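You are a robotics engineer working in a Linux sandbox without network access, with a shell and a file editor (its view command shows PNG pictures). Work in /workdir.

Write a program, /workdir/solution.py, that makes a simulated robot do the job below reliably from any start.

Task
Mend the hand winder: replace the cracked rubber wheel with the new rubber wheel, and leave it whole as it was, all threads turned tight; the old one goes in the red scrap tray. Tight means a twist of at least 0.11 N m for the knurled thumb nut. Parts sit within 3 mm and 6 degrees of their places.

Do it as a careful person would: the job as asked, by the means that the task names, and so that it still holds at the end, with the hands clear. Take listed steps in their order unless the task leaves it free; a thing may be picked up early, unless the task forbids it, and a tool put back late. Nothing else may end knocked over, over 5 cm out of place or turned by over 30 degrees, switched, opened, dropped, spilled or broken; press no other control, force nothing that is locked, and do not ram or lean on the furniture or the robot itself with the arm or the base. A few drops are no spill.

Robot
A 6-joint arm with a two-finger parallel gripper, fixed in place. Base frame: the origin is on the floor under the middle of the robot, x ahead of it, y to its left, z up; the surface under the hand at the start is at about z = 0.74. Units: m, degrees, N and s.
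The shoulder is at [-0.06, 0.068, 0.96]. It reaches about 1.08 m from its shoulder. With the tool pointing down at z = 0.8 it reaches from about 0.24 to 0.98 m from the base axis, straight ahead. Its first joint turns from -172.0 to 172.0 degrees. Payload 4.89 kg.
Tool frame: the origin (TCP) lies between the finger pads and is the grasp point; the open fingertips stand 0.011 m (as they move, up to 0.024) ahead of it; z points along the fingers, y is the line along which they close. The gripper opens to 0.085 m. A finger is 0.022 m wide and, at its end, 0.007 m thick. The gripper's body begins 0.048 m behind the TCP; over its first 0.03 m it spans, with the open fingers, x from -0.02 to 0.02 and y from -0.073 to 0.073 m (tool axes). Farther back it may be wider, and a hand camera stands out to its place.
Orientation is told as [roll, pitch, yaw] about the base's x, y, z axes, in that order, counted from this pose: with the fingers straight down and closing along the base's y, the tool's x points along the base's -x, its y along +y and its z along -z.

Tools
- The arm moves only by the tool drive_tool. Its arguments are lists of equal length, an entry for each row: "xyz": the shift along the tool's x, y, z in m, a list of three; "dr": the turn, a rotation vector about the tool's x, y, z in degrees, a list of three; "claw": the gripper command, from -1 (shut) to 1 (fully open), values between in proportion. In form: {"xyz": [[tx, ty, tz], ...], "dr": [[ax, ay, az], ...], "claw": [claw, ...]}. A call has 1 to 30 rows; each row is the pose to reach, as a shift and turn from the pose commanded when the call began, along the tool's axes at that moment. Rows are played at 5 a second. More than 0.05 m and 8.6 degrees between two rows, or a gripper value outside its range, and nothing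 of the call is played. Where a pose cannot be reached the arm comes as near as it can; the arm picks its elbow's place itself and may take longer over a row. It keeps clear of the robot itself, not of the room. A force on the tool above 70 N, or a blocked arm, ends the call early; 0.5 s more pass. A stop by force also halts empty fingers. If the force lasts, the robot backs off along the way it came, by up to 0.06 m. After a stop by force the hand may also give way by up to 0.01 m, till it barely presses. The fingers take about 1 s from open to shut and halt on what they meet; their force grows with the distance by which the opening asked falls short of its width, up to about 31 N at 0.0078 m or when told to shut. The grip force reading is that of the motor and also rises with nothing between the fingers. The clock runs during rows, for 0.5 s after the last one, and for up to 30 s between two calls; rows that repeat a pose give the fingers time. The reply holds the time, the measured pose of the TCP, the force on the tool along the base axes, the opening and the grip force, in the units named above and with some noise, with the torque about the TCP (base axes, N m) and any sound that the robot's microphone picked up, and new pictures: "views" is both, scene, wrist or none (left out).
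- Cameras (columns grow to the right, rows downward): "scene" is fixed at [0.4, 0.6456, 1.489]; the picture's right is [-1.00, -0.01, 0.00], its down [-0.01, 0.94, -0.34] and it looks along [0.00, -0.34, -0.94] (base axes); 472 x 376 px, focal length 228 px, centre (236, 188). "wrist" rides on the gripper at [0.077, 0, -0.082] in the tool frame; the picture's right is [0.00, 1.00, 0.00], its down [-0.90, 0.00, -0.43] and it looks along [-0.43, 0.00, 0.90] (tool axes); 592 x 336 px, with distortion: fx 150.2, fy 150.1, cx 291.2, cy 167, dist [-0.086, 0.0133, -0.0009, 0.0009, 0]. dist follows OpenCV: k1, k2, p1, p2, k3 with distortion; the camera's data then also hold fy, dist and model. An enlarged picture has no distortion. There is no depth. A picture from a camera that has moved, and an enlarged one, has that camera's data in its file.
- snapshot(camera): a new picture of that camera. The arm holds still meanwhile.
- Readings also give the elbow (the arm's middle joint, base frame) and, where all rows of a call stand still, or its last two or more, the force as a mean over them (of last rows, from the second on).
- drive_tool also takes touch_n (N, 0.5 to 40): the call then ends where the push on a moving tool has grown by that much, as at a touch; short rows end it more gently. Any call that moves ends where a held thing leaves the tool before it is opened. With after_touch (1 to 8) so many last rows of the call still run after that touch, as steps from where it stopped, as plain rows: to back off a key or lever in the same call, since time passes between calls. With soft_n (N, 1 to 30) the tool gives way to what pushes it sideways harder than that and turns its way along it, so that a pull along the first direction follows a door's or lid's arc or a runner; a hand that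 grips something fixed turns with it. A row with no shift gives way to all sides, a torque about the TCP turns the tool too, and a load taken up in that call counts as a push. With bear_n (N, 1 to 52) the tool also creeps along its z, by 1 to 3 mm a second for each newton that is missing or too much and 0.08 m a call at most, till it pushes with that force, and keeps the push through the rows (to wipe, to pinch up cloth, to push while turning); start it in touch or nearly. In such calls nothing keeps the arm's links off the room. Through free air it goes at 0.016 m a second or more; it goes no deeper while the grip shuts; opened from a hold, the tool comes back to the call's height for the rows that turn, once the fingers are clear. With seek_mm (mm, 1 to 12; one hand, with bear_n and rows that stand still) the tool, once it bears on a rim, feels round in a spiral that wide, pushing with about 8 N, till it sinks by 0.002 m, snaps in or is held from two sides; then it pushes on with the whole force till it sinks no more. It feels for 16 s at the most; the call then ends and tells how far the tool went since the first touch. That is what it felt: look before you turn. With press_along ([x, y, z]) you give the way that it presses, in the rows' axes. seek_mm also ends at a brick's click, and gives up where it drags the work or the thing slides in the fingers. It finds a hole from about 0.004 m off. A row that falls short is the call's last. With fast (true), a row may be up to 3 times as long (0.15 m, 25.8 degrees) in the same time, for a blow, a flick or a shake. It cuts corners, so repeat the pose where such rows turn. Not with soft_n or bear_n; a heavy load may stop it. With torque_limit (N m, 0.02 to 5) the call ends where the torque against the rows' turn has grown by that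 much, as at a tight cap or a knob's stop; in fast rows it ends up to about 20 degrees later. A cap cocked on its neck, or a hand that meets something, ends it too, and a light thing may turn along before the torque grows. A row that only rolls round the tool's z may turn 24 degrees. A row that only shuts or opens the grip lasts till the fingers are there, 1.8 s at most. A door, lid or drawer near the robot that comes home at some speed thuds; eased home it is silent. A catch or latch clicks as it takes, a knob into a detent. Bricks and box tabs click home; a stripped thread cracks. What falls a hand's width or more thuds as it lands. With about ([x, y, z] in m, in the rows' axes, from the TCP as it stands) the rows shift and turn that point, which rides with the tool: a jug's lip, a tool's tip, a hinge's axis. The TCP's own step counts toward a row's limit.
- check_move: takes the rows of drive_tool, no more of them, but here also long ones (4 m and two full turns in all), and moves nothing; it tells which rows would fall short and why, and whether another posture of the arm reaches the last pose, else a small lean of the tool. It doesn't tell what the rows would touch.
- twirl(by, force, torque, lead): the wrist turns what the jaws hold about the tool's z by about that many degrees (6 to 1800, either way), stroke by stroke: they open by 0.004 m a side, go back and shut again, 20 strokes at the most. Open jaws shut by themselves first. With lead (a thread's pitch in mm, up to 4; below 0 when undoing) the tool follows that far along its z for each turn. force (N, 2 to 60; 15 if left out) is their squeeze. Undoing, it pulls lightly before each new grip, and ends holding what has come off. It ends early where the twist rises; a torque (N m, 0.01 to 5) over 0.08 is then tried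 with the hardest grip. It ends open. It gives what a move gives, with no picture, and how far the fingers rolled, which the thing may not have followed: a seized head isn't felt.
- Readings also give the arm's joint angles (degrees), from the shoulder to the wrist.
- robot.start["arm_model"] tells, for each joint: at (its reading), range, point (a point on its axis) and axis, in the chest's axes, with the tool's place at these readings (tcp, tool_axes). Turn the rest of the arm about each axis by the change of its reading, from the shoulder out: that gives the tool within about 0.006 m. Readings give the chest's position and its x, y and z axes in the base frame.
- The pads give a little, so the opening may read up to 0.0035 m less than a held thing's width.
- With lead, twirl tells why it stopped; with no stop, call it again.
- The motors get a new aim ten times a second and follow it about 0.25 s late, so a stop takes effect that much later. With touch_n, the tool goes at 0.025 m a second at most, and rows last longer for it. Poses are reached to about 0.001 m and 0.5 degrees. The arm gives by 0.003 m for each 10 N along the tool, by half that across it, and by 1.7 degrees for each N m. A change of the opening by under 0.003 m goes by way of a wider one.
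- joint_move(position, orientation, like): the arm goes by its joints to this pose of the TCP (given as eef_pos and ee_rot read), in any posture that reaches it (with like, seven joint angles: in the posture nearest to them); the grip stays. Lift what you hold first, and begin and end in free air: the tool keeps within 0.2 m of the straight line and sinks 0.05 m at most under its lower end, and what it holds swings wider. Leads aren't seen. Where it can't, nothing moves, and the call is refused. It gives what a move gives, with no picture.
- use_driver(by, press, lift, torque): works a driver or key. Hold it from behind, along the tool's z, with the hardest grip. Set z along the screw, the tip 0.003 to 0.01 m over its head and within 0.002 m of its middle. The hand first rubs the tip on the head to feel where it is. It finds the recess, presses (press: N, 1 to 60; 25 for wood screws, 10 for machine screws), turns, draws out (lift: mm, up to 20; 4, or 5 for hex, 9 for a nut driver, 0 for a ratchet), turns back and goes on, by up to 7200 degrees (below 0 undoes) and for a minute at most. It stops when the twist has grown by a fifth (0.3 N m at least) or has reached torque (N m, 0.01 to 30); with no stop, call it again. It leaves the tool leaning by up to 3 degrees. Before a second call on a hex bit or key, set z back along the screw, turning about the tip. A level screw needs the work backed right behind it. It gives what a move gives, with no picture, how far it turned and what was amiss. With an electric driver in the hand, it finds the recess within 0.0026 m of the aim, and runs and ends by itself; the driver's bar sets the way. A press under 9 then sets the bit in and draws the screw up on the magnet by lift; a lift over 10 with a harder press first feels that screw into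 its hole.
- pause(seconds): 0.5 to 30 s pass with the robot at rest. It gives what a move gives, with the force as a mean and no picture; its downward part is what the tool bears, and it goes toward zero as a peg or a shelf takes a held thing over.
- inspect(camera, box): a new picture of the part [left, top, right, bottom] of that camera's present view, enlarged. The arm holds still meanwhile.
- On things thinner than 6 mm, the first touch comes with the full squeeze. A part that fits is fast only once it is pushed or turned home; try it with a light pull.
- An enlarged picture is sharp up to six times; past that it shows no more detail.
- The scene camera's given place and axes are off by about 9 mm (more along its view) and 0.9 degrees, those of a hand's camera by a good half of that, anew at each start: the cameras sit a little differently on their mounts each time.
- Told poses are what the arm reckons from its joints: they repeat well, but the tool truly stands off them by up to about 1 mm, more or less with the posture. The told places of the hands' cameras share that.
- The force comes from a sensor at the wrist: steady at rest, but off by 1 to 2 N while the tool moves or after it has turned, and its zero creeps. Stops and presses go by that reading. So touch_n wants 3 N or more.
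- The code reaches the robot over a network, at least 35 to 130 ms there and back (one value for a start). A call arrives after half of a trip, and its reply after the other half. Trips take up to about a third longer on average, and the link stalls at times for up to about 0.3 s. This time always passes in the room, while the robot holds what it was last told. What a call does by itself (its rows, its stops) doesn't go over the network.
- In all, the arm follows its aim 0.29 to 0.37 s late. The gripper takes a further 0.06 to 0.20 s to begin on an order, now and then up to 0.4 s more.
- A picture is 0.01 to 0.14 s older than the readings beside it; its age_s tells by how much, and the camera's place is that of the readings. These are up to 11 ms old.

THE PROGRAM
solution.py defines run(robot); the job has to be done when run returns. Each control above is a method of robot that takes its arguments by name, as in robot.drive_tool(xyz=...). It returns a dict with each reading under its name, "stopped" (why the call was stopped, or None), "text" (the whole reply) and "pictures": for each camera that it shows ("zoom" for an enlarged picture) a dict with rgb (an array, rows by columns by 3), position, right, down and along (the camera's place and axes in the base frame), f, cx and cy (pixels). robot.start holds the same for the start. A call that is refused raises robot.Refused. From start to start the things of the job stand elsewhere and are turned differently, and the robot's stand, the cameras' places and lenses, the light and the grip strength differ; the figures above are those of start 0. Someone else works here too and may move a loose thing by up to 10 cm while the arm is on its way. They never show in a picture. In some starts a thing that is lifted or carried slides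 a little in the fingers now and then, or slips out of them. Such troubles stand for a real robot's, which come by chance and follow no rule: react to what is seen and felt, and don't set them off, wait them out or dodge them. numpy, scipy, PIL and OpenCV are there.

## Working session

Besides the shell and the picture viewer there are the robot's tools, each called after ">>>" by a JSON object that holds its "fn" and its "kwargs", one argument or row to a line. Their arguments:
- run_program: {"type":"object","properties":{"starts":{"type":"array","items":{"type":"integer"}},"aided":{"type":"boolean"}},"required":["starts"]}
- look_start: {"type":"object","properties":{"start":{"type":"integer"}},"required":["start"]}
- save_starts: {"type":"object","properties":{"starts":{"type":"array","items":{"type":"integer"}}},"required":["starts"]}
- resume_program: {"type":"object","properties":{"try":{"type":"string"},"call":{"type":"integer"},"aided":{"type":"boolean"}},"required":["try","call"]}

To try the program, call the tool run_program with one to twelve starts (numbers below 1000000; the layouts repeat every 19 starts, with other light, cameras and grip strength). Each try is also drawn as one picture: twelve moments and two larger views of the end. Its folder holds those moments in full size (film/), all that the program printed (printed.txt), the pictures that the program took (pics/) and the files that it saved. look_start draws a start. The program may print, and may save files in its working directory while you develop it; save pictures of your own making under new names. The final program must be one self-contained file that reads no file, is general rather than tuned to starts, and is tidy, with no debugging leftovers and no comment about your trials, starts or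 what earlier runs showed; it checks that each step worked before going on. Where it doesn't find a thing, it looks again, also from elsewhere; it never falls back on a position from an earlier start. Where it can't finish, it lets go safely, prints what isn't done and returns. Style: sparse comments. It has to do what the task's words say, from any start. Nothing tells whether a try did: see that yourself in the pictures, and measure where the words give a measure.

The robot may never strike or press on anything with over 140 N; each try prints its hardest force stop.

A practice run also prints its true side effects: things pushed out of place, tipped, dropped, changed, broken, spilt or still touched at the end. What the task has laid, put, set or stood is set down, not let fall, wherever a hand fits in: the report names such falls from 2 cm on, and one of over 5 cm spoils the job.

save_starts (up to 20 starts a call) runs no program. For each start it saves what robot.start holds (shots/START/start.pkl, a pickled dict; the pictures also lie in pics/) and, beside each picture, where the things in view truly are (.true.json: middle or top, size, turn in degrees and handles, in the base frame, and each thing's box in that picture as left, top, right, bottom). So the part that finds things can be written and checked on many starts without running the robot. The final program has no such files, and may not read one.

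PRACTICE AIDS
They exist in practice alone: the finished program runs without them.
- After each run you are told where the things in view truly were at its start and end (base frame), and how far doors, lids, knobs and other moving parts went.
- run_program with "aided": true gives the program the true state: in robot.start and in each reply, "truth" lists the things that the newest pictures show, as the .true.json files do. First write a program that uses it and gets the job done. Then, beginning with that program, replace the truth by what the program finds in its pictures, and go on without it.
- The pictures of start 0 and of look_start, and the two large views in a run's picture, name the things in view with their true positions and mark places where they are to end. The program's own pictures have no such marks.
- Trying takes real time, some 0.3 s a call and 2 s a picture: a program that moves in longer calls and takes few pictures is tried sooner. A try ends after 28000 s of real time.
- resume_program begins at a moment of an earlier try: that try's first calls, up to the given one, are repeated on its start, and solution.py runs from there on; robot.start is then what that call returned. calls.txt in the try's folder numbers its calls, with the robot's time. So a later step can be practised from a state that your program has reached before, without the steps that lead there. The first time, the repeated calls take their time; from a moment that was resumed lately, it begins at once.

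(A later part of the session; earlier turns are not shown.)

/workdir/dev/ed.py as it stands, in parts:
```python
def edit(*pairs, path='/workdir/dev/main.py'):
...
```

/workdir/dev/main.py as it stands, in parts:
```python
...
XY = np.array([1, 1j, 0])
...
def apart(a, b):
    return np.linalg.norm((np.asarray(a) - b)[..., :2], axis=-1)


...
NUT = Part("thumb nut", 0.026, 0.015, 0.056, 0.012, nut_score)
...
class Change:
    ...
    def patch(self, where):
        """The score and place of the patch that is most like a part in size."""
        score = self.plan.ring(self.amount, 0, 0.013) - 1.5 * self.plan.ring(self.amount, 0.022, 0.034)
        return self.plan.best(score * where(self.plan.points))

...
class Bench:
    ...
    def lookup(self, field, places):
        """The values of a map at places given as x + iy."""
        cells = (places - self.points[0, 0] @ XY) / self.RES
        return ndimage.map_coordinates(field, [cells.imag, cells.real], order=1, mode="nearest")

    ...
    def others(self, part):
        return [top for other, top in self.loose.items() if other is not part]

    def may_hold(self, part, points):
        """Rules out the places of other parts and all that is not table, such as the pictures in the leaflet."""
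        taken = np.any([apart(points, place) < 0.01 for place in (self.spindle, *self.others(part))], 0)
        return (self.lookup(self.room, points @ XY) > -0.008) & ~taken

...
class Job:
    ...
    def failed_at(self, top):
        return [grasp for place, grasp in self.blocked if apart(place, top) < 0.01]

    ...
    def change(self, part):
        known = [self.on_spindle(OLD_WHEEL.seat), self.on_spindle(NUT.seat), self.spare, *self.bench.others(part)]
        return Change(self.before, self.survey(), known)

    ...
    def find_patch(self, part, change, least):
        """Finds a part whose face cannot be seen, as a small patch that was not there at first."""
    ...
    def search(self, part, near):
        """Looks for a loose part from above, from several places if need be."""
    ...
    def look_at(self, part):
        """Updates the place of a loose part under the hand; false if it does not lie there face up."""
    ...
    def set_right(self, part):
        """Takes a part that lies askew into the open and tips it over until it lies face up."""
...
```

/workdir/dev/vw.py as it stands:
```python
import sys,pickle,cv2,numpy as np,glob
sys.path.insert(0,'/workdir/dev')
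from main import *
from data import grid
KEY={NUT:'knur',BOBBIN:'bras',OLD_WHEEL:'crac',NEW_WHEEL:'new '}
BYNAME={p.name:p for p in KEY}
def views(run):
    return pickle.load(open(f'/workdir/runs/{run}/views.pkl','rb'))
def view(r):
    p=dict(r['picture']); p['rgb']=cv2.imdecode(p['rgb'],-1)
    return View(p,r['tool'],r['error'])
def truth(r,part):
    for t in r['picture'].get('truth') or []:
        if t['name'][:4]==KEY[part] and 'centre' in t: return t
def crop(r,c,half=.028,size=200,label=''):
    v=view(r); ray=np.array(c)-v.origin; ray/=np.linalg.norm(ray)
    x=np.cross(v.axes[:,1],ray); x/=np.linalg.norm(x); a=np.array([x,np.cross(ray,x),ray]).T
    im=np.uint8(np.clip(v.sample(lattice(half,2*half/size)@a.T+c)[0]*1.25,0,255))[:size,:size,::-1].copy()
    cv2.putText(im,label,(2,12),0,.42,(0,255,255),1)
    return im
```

```bash
cd /workdir; sed -n 420,830p dev/main.py
```

```text
    def zoom(self, centre, half, camera="wrist"):
        view = self.expected(camera)
        pixels = view.project(centre + lattice(half, half).reshape(-1, 3))
        low = np.clip(pixels.min(0), 0, view.size - 24)
        high = np.clip(pixels.max(0), low + 24, view.size)
        reply = self.robot.inspect(camera=camera, box=[int(v) for v in (*low, *high)])
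        return self.view(reply["pictures"]["zoom"], camera)

    def calibrate(self, sightings, height, doubt):
        """Fits the mount error and the place of one point seen from several poses."""
        pixels = [view.project(point) for view, point in sightings]

        def misfit(x):
            terms = [x[:3] / 0.005, x[3:6] / 0.6, [(x[8] - height) / doubt]]
            for (view, point), pixel in zip(sightings, pixels):
                terms.append((view.corrected(x[:6]).project(x[6:]) - pixel) / view.picture["f"] / 0.0012)
            return np.concatenate(terms)

        x = least_squares(misfit, np.r_[self.error, sightings[-1][1]], x_scale="jac").x
        self.error = x[:6]
        return x[6:]


class Bench:
    """What stands where on the table, and how much room that leaves the hand."""

    HALF, RES = 0.6, 0.004
    # Body, back, knuckles, camera and wrist as balls: ahead, sideways, up, radius.
    HAND = np.array([[0, 0, 0.11, 0.04], [0.04, 0, 0.1, 0.022], [0, 0.05, 0.08, 0.02], [0, -0.05, 0.08, 0.02],
                     [-0.085, 0, 0.1, 0.025], [0, 0, 0.3, 0.04]])
    # A finger at several heights over its tip: height, half width, thickness.
    FINGER = np.array([[0.004, 0.011, 0.008], [0.007, 0.011, 0.0125], [0.02, 0.011, 0.0135],
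                       [0.03, 0.011, 0.016], [0.045, 0.018, 0.033], [0.08, 0.02, 0.045]])
    # The forearm ends this far from the wrist, outward and to the left.
    FOREARM, FOREARM_RADIUS = -0.13 - 0.125j, 0.06

    def __init__(self, base, spindle, heading, facing):
        self.base, self.spindle, self.heading, self.table = base, spindle, heading, spindle[2]
        self.points = lattice(self.HALF, self.RES) + spindle
        self.depth = (self.points @ spin(UP * facing))[..., 0]
        self.bare, self.low = np.zeros((2, *self.depth.shape), bool)
        self.room, self.arm_room = np.zeros((2, *self.depth.shape))
        self.trays, self.loose = {}, {}

    def winder_height(self, points):
        local = (points - self.spindle) @ spin(UP * self.heading)
        along, across = abs(local[..., 0] + 0.014), abs(local[..., 1])
        height = np.maximum(0.012 * ((along < 0.104) & (across < 0.046)), 0.004 * ((along < 0.125) & (across < 0.011)))
        for u, v, radius, top in ((-CRANK_TO_SPINDLE, 0, 0.05, CRANK_TOP), (-0.099, 0, 0.009, 0.066),
                                  (0, 0, 0.015, NUT.seat), (0.066, 0.014, 0.015, 0.07), (0.063, -0.025, 0.01, 0.03)):
            height = np.maximum(height, top * (apart(local, [u, v, 0]) < radius))
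        return height

    def height(self, points, without=None):
        """How high the known low things stand over the table at these points."""
        height = self.winder_height(points)
        for tray, (centre, yaw) in self.trays.items():
            inset = tray_inset(tray, centre, yaw, points)
            height = np.maximum(height, np.where(inset > 0.004, TRAY_FLOOR, tray.height) * (inset > 0))
        for part, top in self.loose.items():
            if part is not without:
                height = np.maximum(height, (top[2] - self.table) * (apart(points, top) < part.width / 2))
        return height

    def note(self, view):
        """Adds a wide view to the map; returns the trays that it shows."""
        shown = []
        for tray in (SCRAP, SPARES):
            score, centre, yaw = fit_tray(view, tray, level(view.origin, self.table))
            if score > SURE:
                self.trays[tray] = centre, yaw
                shown.append(tray)
        self.bare |= ndimage.binary_opening(woodness(Plan(view, self.spindle, self.HALF, self.RES)), iterations=2)
        self.low |= self.bare | ndimage.binary_dilation(self.height(self.points) > 0, iterations=4)
        tall = ndimage.binary_opening(~self.low, np.ones((11, 11)))
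        self.room = self.distance_to(tall)
        front = np.percentile(self.depth[self.low], 2)
        self.arm_room = self.distance_to(tall & (self.depth > front + 0.06))
        return shown

    def distance_to(self, things):
        return (ndimage.distance_transform_edt(~things) - ndimage.distance_transform_edt(things)) * self.RES

    def lookup(self, field, places):
        """The values of a map at places given as x + iy."""
        cells = (places - self.points[0, 0] @ XY) / self.RES
        return ndimage.map_coordinates(field, [cells.imag, cells.real], order=1, mode="nearest")

    def crowding(self, points, yaws, lean=0):
        """How far the hand, at hovering height or lower, intrudes on the margin round tall things."""
        offsets = self.HAND[:, :3] @ spin([0, lean, 0]).T @ XY * np.exp(1j * np.radians(yaws))[..., None]
        balls = (points @ XY)[..., None] + offsets
        outward = balls[..., -1:] - self.base @ XY
        forearm = balls[..., -1:] + self.FOREARM * outward / abs(outward)
        gaps = np.concatenate([self.lookup(self.room, balls) - self.HAND[:, 3],
                               self.lookup(self.arm_room, forearm) - self.FOREARM_RADIUS], -1)
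        return np.interp(gaps, [-0.1, 0, 0.012, 0.022, 0.04], [9, 1, 0.5, 0.1, 0]).sum(-1)

    def others(self, part):
        return [top for other, top in self.loose.items() if other is not part]

    def may_hold(self, part, points):
        """Rules out the places of other parts and all that is not table, such as the pictures in the leaflet."""
        taken = np.any([apart(points, place) < 0.01 for place in (self.spindle, *self.others(part))], 0)
        return (self.lookup(self.room, points @ XY) > -0.008) & ~taken

    def skyline(self, points):
        """The height over the table that the fingertips must clear at these points."""
        offsets = lattice(0.09, 0.003).reshape(-1, 3)
        around = points[..., None, :] + offsets
        height = np.maximum(self.height(around), 0.075 * (self.lookup(self.room, around @ XY) < 0))
        return (height - 1.5 * np.maximum(apart(offsets, 0) - 0.04, 0)).max(-1)

    def turning_point(self, start, first, goal, last):
        """The place between two poses at which to turn the hand, so that it passes tall things widely."""
        vias = np.vstack([goal, start, (lattice(0.2, 0.025) + (start + goal) / 2).reshape(-1, 3)])
        shares = np.linspace(0, 1, 20)[:, None]
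        cost = self.crowding(vias, first + shares * (last - first)).mean(0) * abs(last - first) / 200
        for end, yaw in ((start, first), (goal, last)):
            cost += apart(vias, end) * (1 + 4 * self.crowding(end + shares[..., None] * (vias - end), yaw).mean(0))
        cost[2:] += 0.02
        return vias[cost.argmin()]

    def finger_room(self, part, top, yaws, lean, opening):
        """The gap between the open fingers and the low things round a part, for each yaw."""
        offsets = lattice(0.07, 0.0015).reshape(-1, 3)
        over = self.height(top + offsets, part) - (top[2] + part.hold - FINGERTIP - self.table)
        near = (over > -0.001) & (apart(offsets, 0) > part.width / 2)
        local = offsets[near] @ XY * np.exp(-1j * np.radians(yaws))[:, None]
        slant = np.tan(np.radians(lean)) * over[near] / 2
        heights, half_widths, thicknesses = self.FINGER.T
        breadth = np.interp(over[near], heights, half_widths) + abs(slant)
        reach = np.interp(over[near], heights, thicknesses) + opening / 2
        return np.maximum(abs(local.real - slant) - breadth, abs(local.imag) - reach).min(1, initial=1)

    def roomiest(self, part, top):
        """The point over a part, near its middle, that keeps a finger's breadth from the things beside it."""
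        around = top + lattice(0.03, 0.0015).reshape(-1, 3)
        beside = around[self.height(around, part) > top[2] - part.height + 0.005 - self.table]
        aims = around[apart(around, top) < 0.009]
        gap = apart(aims[:, None], beside).min(1, initial=0.015)
        return aims[(gap - 0.3 * apart(aims, top)).argmax()]

    def free(self):
        return self.distance_to(~ndimage.binary_closing(self.bare) | (self.height(self.points) > 0))

    def parking_place(self, near):
        free = self.free()
        merit = 8 * np.minimum(free, 0.05) + 4 * np.minimum(self.room, 0.14) - apart(self.points, near)
        merit -= 0.3 * np.min([self.crowding(self.points, yaw) for yaw in range(0, 360, 90)], 0)
        best = np.unravel_index(merit.argmax(), merit.shape)
        if free[best] < 0.03:
            raise Unfinished("no free place on the table")
        return self.points[best]

    def tipping_place(self):
        """A place and a yaw at which the hand can lean far to both sides."""
        free = self.free()
        spots = self.points[::5, ::5][free[::5, ::5] > min(0.04, free.max() / 2)]
        yaws = bearing((spots - self.base).T)[:, None] + np.arange(-105, 106, 15)
        spots = spots[:, None]
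        cost = sum(self.crowding(spots, yaws, lean) for lean in TIPPING_LEANS)
        cost += 15 * (apart(spots, self.base) - 0.58) ** 2 + apart(spots, self.spindle)
        for ahead in np.arange(-0.15, 0.16, 0.03):
            cost += 3 * ramp(self.lookup(free, spots @ XY + ahead * np.exp(1j * np.radians(yaws))), 0.05, 0) ** 2
        spot, turn = np.unravel_index(cost.argmin(), cost.shape)
        return spots[spot, 0], yaws[spot, turn]


class Job:
    def __init__(self, robot):
        self.arm = Arm(robot)
        self.eyes = Eyes(robot, self.arm)
        self.table = ROUGH_TABLE
        self.bench = self.spindle = self.facing = self.before = self.spare = None
        self.mounted = [OLD_WHEEL, BOBBIN, NUT]
        self.blocked, self.sightings = [], {}

    # Getting about

    def altitude(self, points):
        """An empty hand travels over all low things; a part is carried as low as they allow."""
        if not self.arm.held:
            return self.table + HOVER
        return self.table + np.maximum(self.bench.skyline(points) + FINGERTIP + 0.012, GLIDE)

    def rise(self):
        """Draws the hand back along its own axis and sets it upright."""
        arm = self.arm
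        climb = self.altitude(arm.position) - arm.aim[0][2]
        if arm.lean:
            back = -arm.axes[:, 2]
            arm.move(arm.aim[0] + back * max(climb, 0) / back[2], step=0.012)
            arm.lean = 0
            arm.go(arm.aim[0] + level(back, 0) * HOVER, step=0.015, altitude=self.altitude)
        elif climb > 0.003:
            arm.go(arm.aim[0] + UP * climb, step=0.012)

    def soar(self):
        self.rise()
        if self.arm.position[2] < self.table + OVERVIEW - 0.01:
            self.arm.go(self.in_reach(level(self.arm.position, self.table + OVERVIEW), 0), step=0.03)

    def in_reach(self, point, least):
        radius = apart(point, self.arm.base)
        return level(self.arm.base + (point - self.arm.base) * np.clip(radius, least, REACH_ALOFT) / radius, point[2])

    def fly(self, goal, yaw):
        """Moves above everything, on a way that keeps its distance from the robot's own body."""
        arm = self.arm
        self.soar()
        start, goal, first = arm.position, level(goal, self.table + OVERVIEW), arm.yaw
        least = min(apart(start, arm.base), apart(goal, arm.base), 0.45)
        for share in np.linspace(0, 1, int(apart(start, goal) / 0.15) + 2)[1:]:
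            arm.go(self.in_reach(start + share * (goal - start), least), first + share * (yaw - first))

    def hover(self, goal, yaw):
        """Brings the hand to its travelling height over a point, feeling its way where room is short."""
        arm = self.arm
        goal = level(goal, self.altitude(goal))
        wary = {"touch_n": 8} if self.bench.crowding(goal, yaw) > 0.1 else {}
        course = {"step": 0.015 if arm.held else 0.025, "altitude": self.altitude}
        self.rise()
        if arm.position[2] > self.table + HOVER + 0.02:
            self.fly(goal, yaw)
            arm.go(goal, yaw, **wary)
            return
        if arm.position[2] > self.altitude(arm.position) + 0.01:
            arm.go(level(arm.position, self.altitude(arm.position)))
        if abs(yaw - arm.yaw) > 10 or apart(arm.position, goal) > 0.02:
            via = self.bench.turning_point(arm.position, arm.yaw, goal, yaw)
            if apart(via, arm.position) > 0.002:
                arm.go(via, **course, **wary)
            if abs(yaw - arm.yaw) > 3:
                arm.roll(yaw)
        if abs(yaw - arm.yaw) > 1 or apart(arm.position, goal) > 0.001:
            arm.go(goal, yaw, **course, **wary)

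    def hover_at_spindle(self):
        """Stands over the spindle with the fingers across the winder, clear of crank and reel."""
        self.hover(self.spindle, self.facing + np.copysign(90, self.arm.yaw - self.facing))

    def on_spindle(self, height):
        return self.spindle + UP * height

    def approach(self, top, grasp):
        """Brings the hand to its travelling height, pointing at the top of a part."""
        back = -hand_axes(grasp.yaw, grasp.lean)[:, 2]
        goal = top + back * (self.altitude(top) - top[2]) / back[2]
        self.hover(goal + back * HOVER, grasp.yaw)
        if grasp.lean:
            self.arm.lean = grasp.lean
            self.arm.go(goal, touch_n=8)

    def failed_at(self, top):
        return [grasp for place, grasp in self.blocked if apart(place, top) < 0.01]

    def grasp_for(self, part, top, leans=(0,), lengthwise=None):
        """The grasp that leaves the most room for taking or leaving a part here."""
        yaws = bearing(top - self.arm.base) - 10 + np.arange(-150, 151, 3.0)
        yaws = np.r_[np.clip(self.arm.yaw, yaws[0], yaws[-1]), yaws]
        choices = []
        for lean, (slack, bonus) in product(leans, ((0.014, 0.3), (0.007, 0))):
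            gap = self.bench.finger_room(part, top, yaws, lean, part.width + slack)
            cost = (np.interp(gap, [-0.03, 0, 0.001, 0.004, 0.012], [300, 20, 6, 1, 0]) - bonus + abs(lean) / 14
                    + 3 * self.bench.crowding(top, yaws, lean) + abs(yaws - self.arm.yaw) / 900)
            if lengthwise is not None:
                cost += np.interp(abs(wrap(2 * (yaws - lengthwise)) / 2), [0, 25, 50, 78, 90], [0, 1, 14, 14, 5])
            for failed in self.failed_at(top):
                cost += 8 * ramp(abs(wrap(yaws - failed.yaw)), 45, 10) * (failed.lean == lean)
            choices.append((cost.min(), Grasp(yaws[cost.argmin()], lean, part.width + slack)))
        return min(choices)[1]

    # Finding things

    def spot_crank(self, camera):
        plan = Plan(self.eyes.wide(camera), level(self.arm.base, self.table + CRANK_TOP), 1.05, 0.005)
        patches = plan.ring(redness(plan), 0, 0.04) - plan.ring(redness(plan), 0.08, 0.12)
        best = 0, None
        for _ in range(4):
            share, place = plan.best(patches)
            if share < 0.05 or best[0] > SURE:
                break
            patches[apart(plan.points, place) < 0.1] = 0
            close = Plan(self.eyes.zoom(place, 0.16, camera), place, 0.2, 0.0012)
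            best = max(best, close.best(crank_score(close)), key=lambda found: found[0])
        return best

    def toward_robot(self, point, distance):
        radius = apart(point, self.arm.base)
        return self.arm.base + (point - self.arm.base) * max(radius - distance, 0.42) / radius

    def find_winder(self):
        """Returns a view from above with the tops of the nut and of the crank wheel in it."""
        arm = self.arm
        self.soar()
        for glance in (0, 0, 60, -60, 0, 120, -120, 0, 30, -30):
            score, crank = self.spot_crank("wrist")
            if score > SURE and apart(crank, arm.position) < 0.16:
                view = self.eyes.zoom(crank, 0.09)
                plan = Plan(view, level(crank, self.table + NUT.seat), 0.1, 0.0005)
                score, nut = plan.best(nut_score(plan) * (abs(apart(plan.points, crank) - CRANK_TO_SPINDLE) < 0.008))
                if score > 0.4:
                    return view, nut, crank
                self.fly(crank, bearing(crank - arm.base) + glance)
                continue
            if score < 0.3:
                score, crank = self.spot_crank("scene")
            if score > 0.3:
                goal, glance = self.toward_robot(crank, 0.12), glance if apart(crank, arm.position) < 0.16 else 0
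            else:
                plan = Plan(self.eyes.wide(), level(arm.base, self.table), 0.8, 0.01)
                wood = plan.points[ndimage.binary_opening(woodness(plan), iterations=5)]
                goal = self.toward_robot(np.median(wood, 0), 0) if len(wood) else arm.position
            self.fly(goal, bearing(goal - arm.base) + glance)
        raise Unfinished("the winder was not found")

    def measure_winder(self):
        """Fixes the spindle's place and the camera's mount by viewing the nut from all round and touching it."""
        arm, eyes = self.arm, self.eyes
        view, nut, crank = self.find_winder()
        heading, outward = bearing(nut - crank), bearing(nut - arm.base)
        self.facing = outward + (heading - outward) % 180 - 90
        sightings, overviews = [(view, nut)], [eyes.wide()]
        height, doubt = nut[2], 0.006
        self.fly(nut, self.facing)
        overviews.append(eyes.wide())
        for over, turn in ((0.15, 0), (0.056, 0), (0.056, 90), (0.056, -90)):
            if turn:
                arm.roll(self.facing + turn)
            else:
                arm.go(nut + UP * over, self.facing)
            view = eyes.zoom(nut, 0.03)
            score, seen = detect(view, NUT, nut)
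            if score > 0.4:
                sightings.append((view, seen))
                nut = eyes.calibrate(sightings, height, doubt)
            if arm.opening:
                arm.open(0)
        if len(sightings) < 4:
            raise Retry("the nut was not seen from all sides")
        arm.go(nut + UP * (FINGERTIP + 0.012), touch_n=4)
        if arm.move(nut + UP * (FINGERTIP - 0.012), step=0.001, touch_n=4):
            raise Retry("the nut was not felt where it was seen")
        height = arm.position[2] - FINGERTIP
        arm.go(level(nut, height + FINGERTIP + 0.008))
        arm.open(NUT.width + 0.012)
        nut = eyes.calibrate(sightings, height, 0.0003)
        arm.go(nut + UP * NUT.hold, touch_n=5)
        views = [view.corrected(eyes.error) for view, _ in sightings] + [eyes.zoom(nut, 0.022)]
        nut = eyes.calibrate([(view, detect(view, NUT, nut, 0.02, 0.0002)[1]) for view in views], height, 0.0003)
        self.spindle = nut - UP * NUT.seat
        self.table = self.spindle[2]
        self.bench = Bench(arm.base, self.spindle, heading, self.facing)
        for view in overviews:
            self.bench.note(view.corrected(eyes.error))

    def top_on_spindle(self, part):
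        """How high over the table the top of a part on the spindle is; None if it isn't there."""
        seat = self.on_spindle(part.seat)
        view = self.eyes.zoom(seat + UP * 0.004, 0.028)
        for lift in (0, 0.005, 0.012, 0.02):
            score, seen = detect(view, part, seat + UP * lift, 0.022, 0.00025)
            reach = apart(seat, view.origin) / apart(seen, view.origin)
            top = view.origin + reach * (seen - view.origin)
            if score > 0.45 and apart(top, seat) < 0.002 and abs(top[2] - seen[2]) < 0.0045:
                return top[2] - self.table
        return None

    def rests(self, part, view, seen):
        """The top of a loose part, given the line of sight and what it lies on."""
        for support in (CRANK_TOP, 0.012, TRAY_FLOOR, 0):
            top = view.slide(seen, self.table + support + part.height)
            if not support or self.bench.height(top, part) == support:
                return top

    def survey(self):
        """Views the bench from always the same pose."""
        middle = level(self.toward_robot(self.spindle, 0.1), self.table + 0.01)
        self.rise()
        self.arm.open(FULL_OPENING)
        self.fly(middle, self.facing)
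        return Plan(self.eyes.zoom(middle, 0.3), middle, 0.36, 0.0015)

    def change(self, part):
        known = [self.on_spindle(OLD_WHEEL.seat), self.on_spindle(NUT.seat), self.spare, *self.bench.others(part)]
        return Change(self.before, self.survey(), known)

    def find_face(self, part, near, radius, change):
        """Looks for the face of a loose part from where the hand is, in ever wider circles."""
        tiles = lattice(0.4, 0.2).reshape(-1, 3)
        tiles = tiles[np.argsort(apart(tiles, 0))] + level(near, self.table + part.height)
        wide = self.eyes.wide()
        self.bench.note(wide)
        best = SURE
        for tile in tiles[(apart(tiles, near) < radius) & wide.shows(wide.project(tiles))]:
            view = self.eyes.zoom(tile, 0.12)
            score, seen = detect(view, part, tile, 0.125, 0.0006, where=partial(self.bench.may_hold, part))
            top = self.rests(part, view, seen)
            if score > best and not (change and change.rules_out(top) and apart(top, self.spare) > 0.02):
                best, self.bench.loose[part], self.sightings[part] = score, top, (view, top)
            if best > 0.75:
                break
        return best > SURE

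    def find_patch(self, part, change, least):
        """Finds a part whose face cannot be seen, as a small patch that was not there at first."""
        if change is None:
            return False
        score, seen = change.patch(partial(self.bench.may_hold, part))
```

```bash
cd /workdir; sed -n 830,1260p dev/main.py; cat dev/tail.py; cat dev/ed.py
```

```text
        score, seen = change.patch(partial(self.bench.may_hold, part))
        if score > least:
            self.bench.loose[part] = self.rests(part, change.plan.view, seen)
        return score > least

    def search(self, part, near):
        """Looks for a loose part from above, from several places if need be."""
        self.sightings.pop(part, None)
        change = None if self.spare is None else self.change(part)
        if self.find_face(part, near, 0.3, change) or self.find_patch(part, change, 0.5):
            return
        for lookout, turn, radius in ((near, 0, 0.3), (self.toward_robot(self.spindle, 0.2), 0, 0.45),
                                      (self.spindle, 80, 0.3), (self.toward_robot(self.spindle, 0.1), -80, 0.6)):
            self.fly(lookout, self.facing + turn)
            if self.find_face(part, near, radius, change):
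                return
        if not self.find_patch(part, change, 0.3):
            raise Unfinished(f"the {part.name} was not found")

    def find_spare(self, part):
        self.before = self.survey()
        self.search(part, self.arm.position)
        self.spare = self.bench.loose[part]

    def look_at(self, part):
        """Updates the place of a loose part under the hand; false if it does not lie there face up."""
        near = self.bench.loose[part]
        view = self.eyes.zoom(near, 0.04)
        score, seen = detect(view, part, near, 0.045, 0.0004, where=partial(self.bench.may_hold, part))
        if score < SURE or (part is NUT and shows_boss(view, seen)):
            return False
        top = self.rests(part, view, seen)
        # A part may lie on something unknown; the line of sight from above then tells its height.
        if part in self.sightings:
            above, point = self.sightings[part]
            heights = np.r_[top[2], self.table + part.height + np.arange(0, 0.03, 0.001)][:, None]
            misses = apart(view.slide(seen, heights), above.slide(point, heights))
            if misses[0] > 0.0035 and misses.min() < 0.0012:
                top = view.slide(seen, heights[misses.argmin()])
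        self.bench.loose[part] = top
        return True

    # Handling parts

    def grip_point(self, part, top):
        back = -hand_axes(self.arm.yaw, self.arm.lean)[:, 2]
        return top + back * part.hold + UP * 0.0043 * apart(back, 0)

    def pick_up(self, part):
        arm, loose = self.arm, self.bench.loose
        for _ in range(6):
            planned = loose[part]
            grasp = self.grasp_for(part, planned, LEANS)
            arm.open(grasp.opening)
            self.blocked.append((planned, grasp))
            self.approach(planned, grasp)
            self.blocked.pop()
            if not self.look_at(part):
                self.search(part, planned)
                if apart(loose[part], planned) < 0.012:
                    self.set_right(part)
            elif apart(loose[part], planned) < 0.003:
                break
        else:
            raise Retry(f"the {part.name} was not where it had been seen")
        goal = self.grip_point(part, loose[part])
        arm.move(goal, grasp.yaw, step=0.005, touch_n=5)
        if arm.position[2] > goal[2] + 0.004:
            self.blocked.append((planned, grasp))
            raise Retry(f"the fingers met something over the {part.name}")
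        arm.grip(part)
        del loose[part]
        # A part taken at a slant is set down in the open and taken again upright.
        if grasp.lean:
            self.set_aside(part, grasp.lean)
            self.pick_up(part)

    def set_right(self, part):
        """Takes a part that lies askew into the open and tips it over until it lies face up."""
        arm, top = self.arm, self.bench.loose[part]
        aim = self.bench.roomiest(part, top)
        grasp = self.grasp_for(part, aim, LEANS, self.change(part).lengthwise(top))
        arm.open(grasp.opening)
        self.blocked.append((top, grasp))
        self.approach(aim, grasp)
        arm.move(self.grip_point(part, aim), step=0.004, touch_n=4)
        arm.grip(part, anyhow=True)
        del self.bench.loose[part]
        spot, yaw = self.bench.tipping_place()
        turn = np.copysign(90, bearing(spot - arm.base) - yaw) if arm.span < 0.018 else 0
        aside = spin(UP * (yaw + turn - grasp.yaw)) @ (aim - top)
        top, opening = spot + UP * part.height, part.width + 0.016
        self.hover(top + aside, yaw + turn)
        self.lower(part, top + aside, opening)
        if turn:
            self.hover(top, yaw)
        arm.go(top + UP * 0.025, step=0.005, touch_n=5)
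        for _ in range(5):
            if self.look_at(part):
                return
            arm.lean = TIPPING_LEANS[0]
            arm.go(self.grip_point(part, top) + UP * 0.008)
            arm.move(self.grip_point(part, top), step=0.002, touch_n=4)
            arm.grip(part)
            arm.go(arm.position + UP * 0.012, step=0.006)
            arm.lean = TIPPING_LEANS[1]
            over = top + spin(UP * yaw) @ [0.005, 0, 0]
            arm.go(self.grip_point(part, over) + UP * 0.012)
            self.lower(part, over, opening)
            arm.lean = 0
            arm.go(top + UP * 0.025)
        raise Retry(f"the {part.name} does not lie face up")

    def unscrew(self, top):
        """Undoes the nut by half turns until it follows a light pull."""
        arm = self.arm
        for _ in range(24):
            arm.grip(NUT)
            before = arm.position[2]
            arm.roll(self.facing + 87, self.on_spindle(top + NUT.hold + 0.0055), torque_limit=0.8)
            if arm.position[2] > before + 0.0028:
                return
            arm.open(NUT.width + 0.009)
            top = min(top + PITCH / 2, NUT.seat + 0.007)
            arm.roll(self.facing - 87, self.on_spindle(top + NUT.hold))
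        raise Unfinished("the thumb nut does not come off")

    def take_off(self, part):
        arm = self.arm
        arm.open(part.width + 0.01)
        if part is NUT:
            self.hover(self.spindle, self.facing - 87)
        else:
            self.hover_at_spindle()
        top = self.top_on_spindle(part)
        if top is None or top < part.seat + 0.0015:
            top = part.seat
        arm.go(self.on_spindle(top + part.hold), step=0.005, touch_n=6)
        if part is NUT:
            self.unscrew(top)
        else:
            arm.grip(part)
        self.mounted.remove(part)
        arm.go(self.on_spindle(SPINDLE_TIP + part.height + part.hold + 0.008), step=0.005)

    def fetch(self, part):
        if self.arm.held is not part:
            if part in self.mounted:
                self.take_off(part)
            else:
                self.pick_up(part)
        self.rise()

    def lower(self, part, top, opening):
        """Lowers the held part until it stands, and lets go."""
        arm = self.arm
        goal = self.grip_point(part, top)
        if arm.move(goal + UP * 0.008, step=0.005, touch_n=4):
            arm.move(goal - UP * 0.006, step=0.001, touch_n=3)
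        if arm.position[2] > goal[2] + 0.012:
            raise Retry(f"something is in the way of the {part.name}")
        arm.open(opening)
        self.bench.loose[part] = top
        self.sightings.pop(part, None)

    def lay(self, part, top, opening):
        self.lower(part, top, opening)
        self.rise()
        if not self.look_at(part):
            self.search(part, top)

    def set_aside(self, part, lean=0):
        top = self.bench.parking_place(self.arm.position) + UP * part.height
        grasp = self.grasp_for(part, top, [lean])
        self.approach(top, grasp)
        self.lay(part, top, grasp.opening)

    def park(self, part):
        if part not in self.bench.loose or self.bench.height(self.bench.loose[part], part):
            self.fetch(part)
            self.set_aside(part)

    def find_scrap_tray(self):
        for distance, turn in ((0.05, 0), (0.2, 0), (0.1, 80), (0.1, -80)):
            self.fly(self.toward_robot(self.spindle, distance), self.facing + turn)
            if SCRAP in self.bench.note(self.eyes.wide()):
                return
        raise Unfinished("the scrap tray was not found")

    def scrap_tray_stayed(self):
        """Whether the scrap tray stands where it was last seen; if not, it is sought anew."""
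        centre = self.bench.trays[SCRAP][0]
        score, seen, _ = fit_tray(self.eyes.wide(), SCRAP, centre)
        if score > 0.4 and apart(seen, centre) < 0.01:
            return True
        self.find_scrap_tray()
        return False

    def is_scrapped(self, part):
        if not self.scrap_tray_stayed():
            self.search(part, self.bench.trays[SCRAP][0])
        return tray_inset(SCRAP, *self.bench.trays[SCRAP], self.bench.loose[part]) > 0.013

    def scrap(self, part):
        if SCRAP not in self.bench.trays:
            self.find_scrap_tray()
        # A part that fell into the tray is set down anew, unless the fingers find no room there.
        if part in self.bench.loose and len(self.failed_at(self.bench.loose[part])) > 1 and self.is_scrapped(part):
            return
        for count in range(6):
            self.fetch(part)
            top = self.bench.trays[SCRAP][0] + UP * (TRAY_FLOOR + part.height)
            grasp = self.grasp_for(part, top)
            self.approach(top, grasp)
            if count > 2 or self.scrap_tray_stayed():
                self.lay(part, top, grasp.opening)
                if self.is_scrapped(part):
                    return
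        raise Retry(f"the {part.name} is not in the scrap tray")

    def check_scrap(self, part):
        if part in self.bench.loose:
            self.search(part, self.bench.loose[part])
            if self.is_scrapped(part):
                return
        self.scrap(part)

    def offset_in_hand(self, part):
        """How far the held part seems off the middle of the grip; sliding down shows that way too."""
        centred = self.arm.position - UP * part.hold
        view = self.eyes.zoom(centred, 0.025)
        sightings = [detect(view, part, centred, 0.026, axes=hand_axes(self.arm.yaw, tilt)) for tilt in (0, 10, -10)]
        score, seen = sightings[0]
        square = score > 0.4 and score == max(score for score, _ in sightings)
        return (seen - centred) * (score > 0.4), square

    def thread_on(self, part):
        """Carries a part to the spindle and feels its bore onto it."""
        arm = self.arm
        for tolerance in (0.0018, 0.0024, 0.003, None):
            self.fetch(part)
            if part is NUT:
                self.hover(self.spindle, self.facing + 87)
            else:
                self.hover_at_spindle()
            offset, square = self.offset_in_hand(part)
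            if tolerance is None or (square and apart(offset, 0) < tolerance):
                break
            self.set_aside(part)
        entry = self.on_spindle(SPINDLE_TIP + part.height + part.hold) - offset
        arm.move(entry + UP * 0.002, step=0.004, touch_n=4)
        arm.stay(3, bear_n=5 if part is NUT else 8, seek_mm=4)
        if arm.position[2] > entry[2] - 0.003:
            self.rise()
            self.set_aside(part)
            raise Retry(f"the {part.name} did not go onto the spindle")
        self.mounted.append(part)

    def mount(self, part):
        arm = self.arm
        if part not in self.mounted:
            self.thread_on(part)
            arm.open(part.width + 0.009)
        for push in (8, 15, None):
            self.hover_at_spindle()
            top = self.top_on_spindle(part)
            if top is not None and abs(top - part.seat) < 0.0035:
                return
            if top is None or push is None:
                raise Retry(f"the {part.name} is not seen on its seat")
            arm.open(0.012)
            arm.move(self.on_spindle(part.seat + FINGERTIP - 0.004), step=0.002, touch_n=push)

    def snug(self):
        """Turns the held nut on in small steps, lets go and returns the twist that it bore."""
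        arm = self.arm
        arm.open(NUT.width + 0.009)
        if arm.yaw < self.facing - 50:
            arm.roll(self.facing)
        idle = arm.twist(3)
        arm.grip(NUT)
        twists = [idle]
        for step in range(14):
            arm.play([0 * UP] * 2, [3 * UP] * 2)
            twists.append(arm.reading["ft_torque"][2])
            loaded = np.mean(twists[-2:])
            if loaded - idle > TIGHT + 0.025 or twists[-1] - idle > 1.6 * TIGHT or (step > 3 and loaded - idle < 0.04):
                break
        arm.open(NUT.width + 0.009)
        return max(loaded, twists[-1] - 0.04) - arm.twist(4)

    def screw_on(self, part):
        arm = self.arm
        if part not in self.mounted:
            self.thread_on(part)
            arm.roll(self.facing - 87, torque_limit=0.35)
        else:
            self.hover(self.spindle, self.facing + 87)
        for _ in range(30):
            arm.open(part.width + 0.009)
            arm.roll(self.facing + 87)
            top = self.top_on_spindle(part)
            if top is None:
                raise Retry("the thumb nut is not seen on the spindle")
            goal = self.on_spindle(top + part.hold)
            if np.linalg.norm(goal - arm.position) > 0.001:
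                arm.go(goal, step=0.005)
            arm.grip(part)
            if top > part.seat + 1.3 * PITCH:
                runs_free = arm.roll(self.facing - 87, goal - UP * PITCH / 2, torque_limit=0.35)
            else:
                runs_free = arm.roll(self.facing - 87, step=6.5, torque_limit=0.07)
            if not runs_free and top > part.seat + 3 * PITCH:
                self.take_off(part)
                self.set_aside(part)
                raise Retry("the thumb nut jammed above its seat")
            if not runs_free and self.snug() >= TIGHT:
                return
        raise Unfinished("the thumb nut does not come tight")

    def recover(self, part):
        """Gets the hand clear after a mishap and finds out where the part now is."""
        arm = self.arm
        lost = arm.position
        if not arm.held or part in self.mounted:
            arm.open(part.width + 0.01)
        self.rise()
        if arm.held or self.spare is None:
            return
        if part in self.mounted:
            self.mounted.remove(part)
            lost = self.spindle
        lost = self.bench.loose.get(part, lost)
        if apart(lost, self.spindle) < 0.02:
            self.hover_at_spindle()
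            if self.top_on_spindle(part) is not None:
                self.mounted.append(part)
                return
        self.search(part, lost)

    def attempt(self, step, part):
        for count in range(10):
            try:
                if count:
                    self.recover(part)
                return step(part)
            except Retry as trouble:
                print(f"Trying again: {trouble}.")
        raise Unfinished("it failed too often")

    def withdraw(self):
        """Lets go of what the hand holds, on the spindle or on the table, and goes clear."""
        arm = self.arm
        if arm.held and arm.held not in self.mounted:
            self.rise()
            self.set_aside(arm.held)
        arm.open(max(arm.opening, 0.04))
        self.soar()


def run(robot):
    job = Job(robot)
    steps = [
        ("find the winder", lambda part: job.measure_winder(), NUT),
        ("find the new wheel", job.find_spare, NEW_WHEEL),
        ("take off the thumb nut", job.park, NUT),
        ("take off the bobbin", job.park, BOBBIN),
        ("put the cracked wheel in the scrap tray", job.scrap, OLD_WHEEL),
        ("fit the new wheel", job.mount, NEW_WHEEL),
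        ("refit the bobbin", job.mount, BOBBIN),
        ("turn the thumb nut tight", job.screw_on, NUT),
        ("check the scrap tray", job.check_scrap, OLD_WHEEL),
    ]
    try:
        while steps:
            job.attempt(*steps[0][1:])
            steps.pop(0)
        print("The winder is mended.")
    except Exception as trouble:
        print(f"Stopped: {trouble}. Not done: {', '.join(name for name, _, _ in steps)}.")
    for _ in range(3):
        try:
            job.withdraw()
            break
        except (Unfinished, Retry, robot.Refused) as trouble:
            print(f"The hand is not clear yet: {trouble}.")


# ---- development logging (not part of the final program)
import pickle as _pickle, time as _time, traceback as _tb
_plain_run = run
_LOG = None
_N = [0]
_JOBS = []
_VIEWS = {}
_DROP = 4.0
_MAXDROPS = 6
_HIGH = 0.25
_RNG = None
_PROBE = False


def _fmt(v):
    if isinstance(v, Part): return v.name
    if isinstance(v, Tray): return 'SCRAP' if v is SCRAP else 'SPARES'
    if isinstance(v, View): return 'view%s' % v.picture.get('call', '')
    if isinstance(v, (tuple, list)): return '(' + ', '.join(_fmt(x) for x in v[:8]) + ')'
    if isinstance(v, np.ndarray): return str(np.round(v, 4).tolist()) if v.size < 10 else 'array'
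    if isinstance(v, (float, np.floating)): return '%.4g' % v
    if isinstance(v, (Job, Arm, Eyes, Bench, Change)) or callable(v): return ''
    return str(v)


def _log(*a):
    print(*a, file=_LOG, flush=True)


def _trace(owner, name):
    f = owner[name] if isinstance(owner, dict) else getattr(owner, name)
    def g(*a, **k):
        head = '%s(%s)' % (name, ', '.join(x for x in map(_fmt, a) if x))
        if owner is Job: _log('>', head)
        if name in ('detect', 'fit_tray') and a[0].picture.get('call') not in _VIEWS:
            p = dict(a[0].picture); p['rgb'] = cv2.imencode('.png', p['rgb'])[1]
            _VIEWS[p.get('call')] = dict(picture=p, tool=a[0].tool, error=_JOBS[0].eyes.error, what=_fmt(a[1]), near=a[2], half=a[3:4], tcp=_JOBS[0].arm.position, held=bool(_JOBS[0].arm.held))
        try:
            r = f(*a, **k)
        except Exception as e:
            _log('!', head, repr(e))
            if not isinstance(e, (Retry, Unfinished)): _log(_tb.format_exc())
            raise
        if name == 'survey':
            p = dict(r.view.picture); p['rgb'] = cv2.imencode('.png', p['rgb'])[1]
            _VIEWS[p.get('call')] = dict(picture=p, tool=r.view.tool, error=_JOBS[0].eyes.error, what='survey', near=r.points.mean((0, 1)), half=(), tcp=_JOBS[0].arm.position, held=False)
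            return r
        if r is not None and name != 'change': _log('=', head, '->', _fmt(r))
        return r
    if isinstance(owner, dict): owner[name] = g
    else: setattr(owner, name, g)


class _Spy:
    def __init__(s, robot):
        s.r = robot; s.start = robot.start; s.Refused = robot.Refused; s.T = {}; s.drops = 0
    def __getattr__(s, name):
        def call(**k):
            dropped = False
            if _DROP and name == 'drive_tool' and _JOBS and _JOBS[0].arm.held and _JOBS[0].arm.held not in _JOBS[0].mounted and not _JOBS[0].arm.lean:
                way = np.linalg.norm(k['xyz'][-1]) + np.linalg.norm(k['dr'][-1]) / 1500
                if _RNG.random() < _DROP * way * (1.5 if _JOBS[0].arm.held is NUT else 0.6) and s.drops < _MAXDROPS:
                    i = _RNG.integers(len(k['xyz'])); n = min(i + 3, len(k['xyz'])); s.drops += 1
                    c = k['claw'][0]
                    k = dict(xyz=k['xyz'][:n], dr=k['dr'][:n], claw=k['claw'][:i] + [0.0] * (n - i)); dropped = True
                    if _RNG.random() < _HIGH:
                        k = dict(xyz=[[0, 0, -.03], [0, 0, -.06]] + (np.array(k['xyz']) - [0, 0, .06]).tolist(), dr=[[0, 0, 0]] * 2 + k['dr'], claw=[c, c] + k['claw'])
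                    _log('DROP', _JOBS[0].arm.held.name)
            o = getattr(s.r, name)(**k); _N[0] += 1
            if dropped: o['stopped'] = 'the held thing left the tool'
            if 'eef_pos' in o:
                opts = {a: b for a, b in k.items() if a not in ('xyz', 'dr', 'claw')}
                _log('   #%d t%.0f n%d' % (_N[0], o['time_s'], len(k.get('xyz', []))), o['eef_pos'], o['ee_rot'], 'F', o['ft_force'], 'Tz', o['ft_torque'][2], 'w', o['width'], opts or '', (o['stopped'] or '')[:70], [x[:12] for x in o if x.startswith('out of')] or '', [o[x] for x in o if 'sound' in x or 'heard' in x] or '')
            for p in (o.get('pictures') or {}).values():
                p['call'] = _N[0]; p['truth'] = o.get('truth')
            for t in o.get('truth') or []:
                if t['name'][:4] in ('knur', 'bras', 'crac', 'new ', 'red ', 'blue') and 'centre' in t:
                    v = (t['centre'], t.get('tilt'))
                    if s.T.get(t['name']) != v: _log('      truth', t['name'], t['centre'], 'tilt', t.get('tilt'), 'yaw', t.get('yaw'))
                    s.T[t['name']] = v
            return o
        return call


def run(robot):
    global _LOG, _RNG
    _RNG = np.random.default_rng(int(abs(robot.start['eef_pos'][0]) * 1e4))
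    _LOG = open('log.txt', 'w')
    for n in list(vars(Job)):
        if n[0] != '_' and n not in ('on_spindle', 'altitude', 'soar', 'in_reach', 'grip_point', 'rise', 'toward_robot', 'rests', 'hover_at_spindle', 'fetch', 'failed_at') and callable(getattr(Job, n)): _trace(Job, n)
    _trace(Eyes, 'calibrate'); _trace(Bench, 'tipping_place'); _trace(Change, 'patch'); _trace(Change, 'lengthwise')
    ro = Change.rules_out
    def rules_out(s, top):
        near = s.seen & (abs(s.offsets(top)) < 0.016); _log('fresh', _fmt(top), _fmt(s.amount[near].mean() if near.any() else -1.0)); return ro(s, top)
    Change.rules_out = rules_out
    for n in ('detect', 'fit_tray'): _trace(globals(), n)
    if _PROBE:
        att = Job.attempt
        def probe(s, step, part):
            att(s, step, part)
            if s.before and part not in s.mounted[2:] and len(s.mounted) < 3:
                s.arm.open(0.04); s.hover_at_spindle()
                for p in (OLD_WHEEL, NEW_WHEEL, BOBBIN, NUT):
                    r = s.top_on_spindle(p)
                    _log('PROBE', [m.name for m in s.mounted], p.name, r)
        Job.attempt = probe
    jobs = _JOBS
    init = Job.__init__
    def keep(s, r): init(s, r); jobs.append(s)
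    Job.__init__ = keep
    try:
        _plain_run(_Spy(robot))
    except Exception:
        _log(_tb.format_exc()); print(_tb.format_exc()[-600:])
    j = jobs[0]
    _log('error', _fmt(j.eyes.error), 'spindle', _fmt(j.spindle), 'cpu', _time.process_time())
    _pickle.dump(_VIEWS, open('views.pkl', 'wb'))
    if j.bench is not None:
        b = j.bench
        cv2.imwrite('map.png', np.uint8(np.dstack([(b.room < 0) * 160, b.bare * 110, np.clip(b.height(b.points) * 8000, 0, 255)]))[::-1])
def edit(*pairs, path='/workdir/dev/main.py'):
    s=open(path).read()
    for a,b in zip(pairs[::2],pairs[1::2]):
        if isinstance(a,tuple):
            i=s.index(a[0]); j=s.index(a[1],i+1) if a[1] else len(s); assert s.count(a[0])==1,a
            s=s[:i]+b+s[j:]
        else:
            assert s.count(a)==1,(s.count(a),a)
            s=s.replace(a,b)
    open(path,'w').write(s)
```

```bash
cd /workdir; cp dev/main.py dev/main_021.py; cat > /tmp/e1.py <<'EOF'
import sys; sys.path.insert(0,'/workdir/dev')
from ed import edit
edit(
"(0, 0, 0.015, NUT.seat), (0.066, 0.014, 0.015, 0.07), (0.063, -0.025, 0.01, 0.03)):",
"(0, 0, 0.015, NUT.seat), (0.065, 0.014, 0.016, 0.07), (0.057, -0.027, 0.009, 0.027)):",
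'''        """Rules out the places of other parts and all that is not table, such as the pictures in the leaflet."""
        taken = np.any([apart(points, place) < 0.01 for place in (self.spindle, *self.others(part))], 0)
        return (self.lookup(self.room, points @ XY) > -0.008) & ~taken
''',
'''        """Rules out the places of other parts and all that is not table, such as the pictures in the leaflet."""
        taken = np.any([apart(points, place) < 0.01 for place in (self.spindle, *self.others(part))], 0)
        regions, _ = ndimage.label(self.room > -0.008)
        table = regions == regions[len(regions) // 2, len(regions) // 2]
        return (self.lookup(1.0 * table, points @ XY) > 0.5) & ~taken
''',
'''    def find_patch(self, part, change, least):
        """Finds a part whose face cannot be seen, as a small patch that was not there at first."""
        if change is None:
            return False
        score, seen = change.patch(partial(self.bench.may_hold, part))
''',
'''    def find_patch(self, part, near, radius, change, least):
        """Finds a part whose face cannot be seen, as a small patch that was not there at first."""
        if change is None:
            return False
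        score, seen = change.patch(lambda points: self.bench.may_hold(part, points) & (apart(points, near) < radius))
''',
"or self.find_patch(part, change, 0.5):", "or self.find_patch(part, near, 0.4, change, 0.5):",
'''        if not self.find_patch(part, change, 0.3):
''',
'''        if not (self.find_patch(part, near, 0.3, change, 0.35) or self.find_patch(part, near, 0.15, change, 0.2)):
''',
'''            if not self.look_at(part):
                self.search(part, planned)
                if apart(loose[part], planned) < 0.012:
                    self.set_right(part)
            elif apart(loose[part], planned) < 0.003:
''',
'''            if not self.look_at(part):
                self.search(part, planned)
                if apart(loose[part], planned) < 0.012:
                    self.set_right(part)
            elif len(self.failed_at(loose[part])) > 2:
                self.set_right(part)
            elif apart(loose[part], planned) < 0.003:
''')
EOF
python3 /tmp/e1.py; cat dev/t10.py | head -40; ls; ls runs 2>/dev/null | tail -5; cat dev/sm.py; cat dev/build.sh
```

```text
from vw import *
import re
def cases():
    for d in sorted(glob.glob('/workdir/runs/0[12][05690-9]_start*/views.pkl')):
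        run=d.split('/')[-2]
        if int(run[:3])<15: continue
        V=views(run); S=[k for k,r in V.items() if r['what']=='survey']
        if len(S)<2: continue
        P=lambda k: Plan(view(V[k]),V[k]['near'],.36,.0015)
        before=P(S[0]); w0=truth(V[S[0]],NEW_WHEEL); n0=truth(V[S[0]],NUT)
        if not w0 or not n0: continue
        sp=level(n0['centre'],.74); done=set()
        for k in S[1:]:
            T={p:truth(V[k],p) for p in KEY}
            for p,t in T.items():
                if t and 30<t['tilt']<150 and (p,tuple(np.round(t['centre'],2))) not in done:
                    done.add((p,tuple(np.round(t['centre'],2))))
                    known=[sp+UP*.029,sp+UP*.056,np.array(w0['centre'])+UP*.006]+[np.array(o['centre'])+UP*.006 for q,o in T.items() if o and q is not p and apart(o['centre'],sp)>.01]
                    yield run,k,p,np.array(t['centre']),t,before,P(k),known
if __name__=='__main__':
    tiles=[]
    for run,k,p,c,t,before,now,known in cases():
        ch=Change(before,now,known); d=abs(ch.offsets(c+UP*.005))
        s,at=ch.patch(lambda q:d<.012); f,fat=ch.patch(lambda q:(d>.03)&(d<.2))
        e=apart(at,now.view.slide(c,at[2]))
        print(run,k,p.name[:3],t['tilt'],'true %.2f err %.0f false %.2f'%(s,e*1e3,f))
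        if s<.6:
            j,i=np.unravel_index(d.argmin(),d.shape); w=np.s_[max(j-30,0):j+30,max(i-30,0):i+30]
            f=lambda a:cv2.resize(np.uint8(np.clip(a[w],0,255)),(150,150))
            tiles.append(np.vstack([f(np.exp(before.log)[...,::-1]*1.3),f(np.exp(now.log)[...,::-1]*1.3),f(np.dstack([ch.amount*255]*3))]))
    cv2.imwrite('/workdir/v/a.png',np.hstack(tiles))
__pycache__
dev
pics
runs
shots
solution.py
start0
v
021_start62
021_start63
021_start69
021_start77
021_start81
import sys,re,glob,numpy as np
for d in sorted(glob.glob(f'/workdir/runs/{sys.argv[1]}_start*'),key=lambda d:int(d.split('start')[1])):
    L=open(d+'/log.txt').read().split('\n'); s=int(d.split('start')[1])
    tw=[l.split('-> ')[1] for l in L if l.startswith('= snug')]
    ns=sum(l.startswith('> search') for l in L); nt=sum(l.startswith('> find_scrap') for l in L)
    pos=None;w=0;last={};ev=[];rel={};n=0;tilt={}
    for l in L:
        m=re.match(r'\s+#(\d+) t\d+ n\d+ (\[.*?\]) (\[.*?\]) F (\[.*?\]) Tz \S+ w (\S+)',l)
        if m: n=int(m[1]);pos=np.array(eval(m[2]));w=float(m[5])
        m=re.match(r'\s+truth (.*?) (\[.*\]) tilt (\S+)',l)
        if m and pos is not None and 'trip' not in m[1]:
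            k=m[1][:4];p=np.array(eval(m[2])); inh=np.linalg.norm(p-pos+[0,0,.019])<.012 and w<.032
            if m[3]!='None' and float(m[3])>3: tilt[k]=max(tilt.get(k,0),float(m[3]))
            if inh:
                r=p-pos
                if k in rel and n-rel[k][1]<4 and np.linalg.norm(r-rel[k][0])>.0025: ev.append(f'slide {k}#{n}{np.round((r-rel[k][0])*1e3).tolist()}')
                rel[k]=r,n
            elif k in last and np.linalg.norm((p-last[k])[:2])>.005 and np.linalg.norm((p-pos)[:2])>.006: ev.append(f'moved {k}#{n}{np.round((p-last[k])*1e3).tolist()}')
            last[k]=p
    sc={}
    for a,b in zip(L,L[1:]):
        m=re.match(r'= detect\(view\d+, (\w+).*-> \(([-\d.e]+)',a)
        if m and (b.startswith('= look_at') and 'False' not in b or b.startswith('= top_on')): sc[m[1][:3]]=min(sc.get(m[1][:3],1),round(float(m[2]),2))
    tops=[l.split('-> ')[1] for l in L if l.startswith('= top_on_spindle(thumb')]
    print(s,f'L{s%19}','search',ns,nt,'twist',tw[-4:],'top',tops[-1:],'minscore',list(sc.values()),'tilt',tilt,ev)
#!/bin/sh
cd /workdir && cat dev/main.py dev/tail.py > solution.py && python -m py_compile solution.py && wc -l dev/main.py
```

```bash
cd /workdir; sed -i 's/^_DROP = .*/_DROP = 0/' dev/tail.py; sh dev/build.sh
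```

```text
1219 dev/main.py
```

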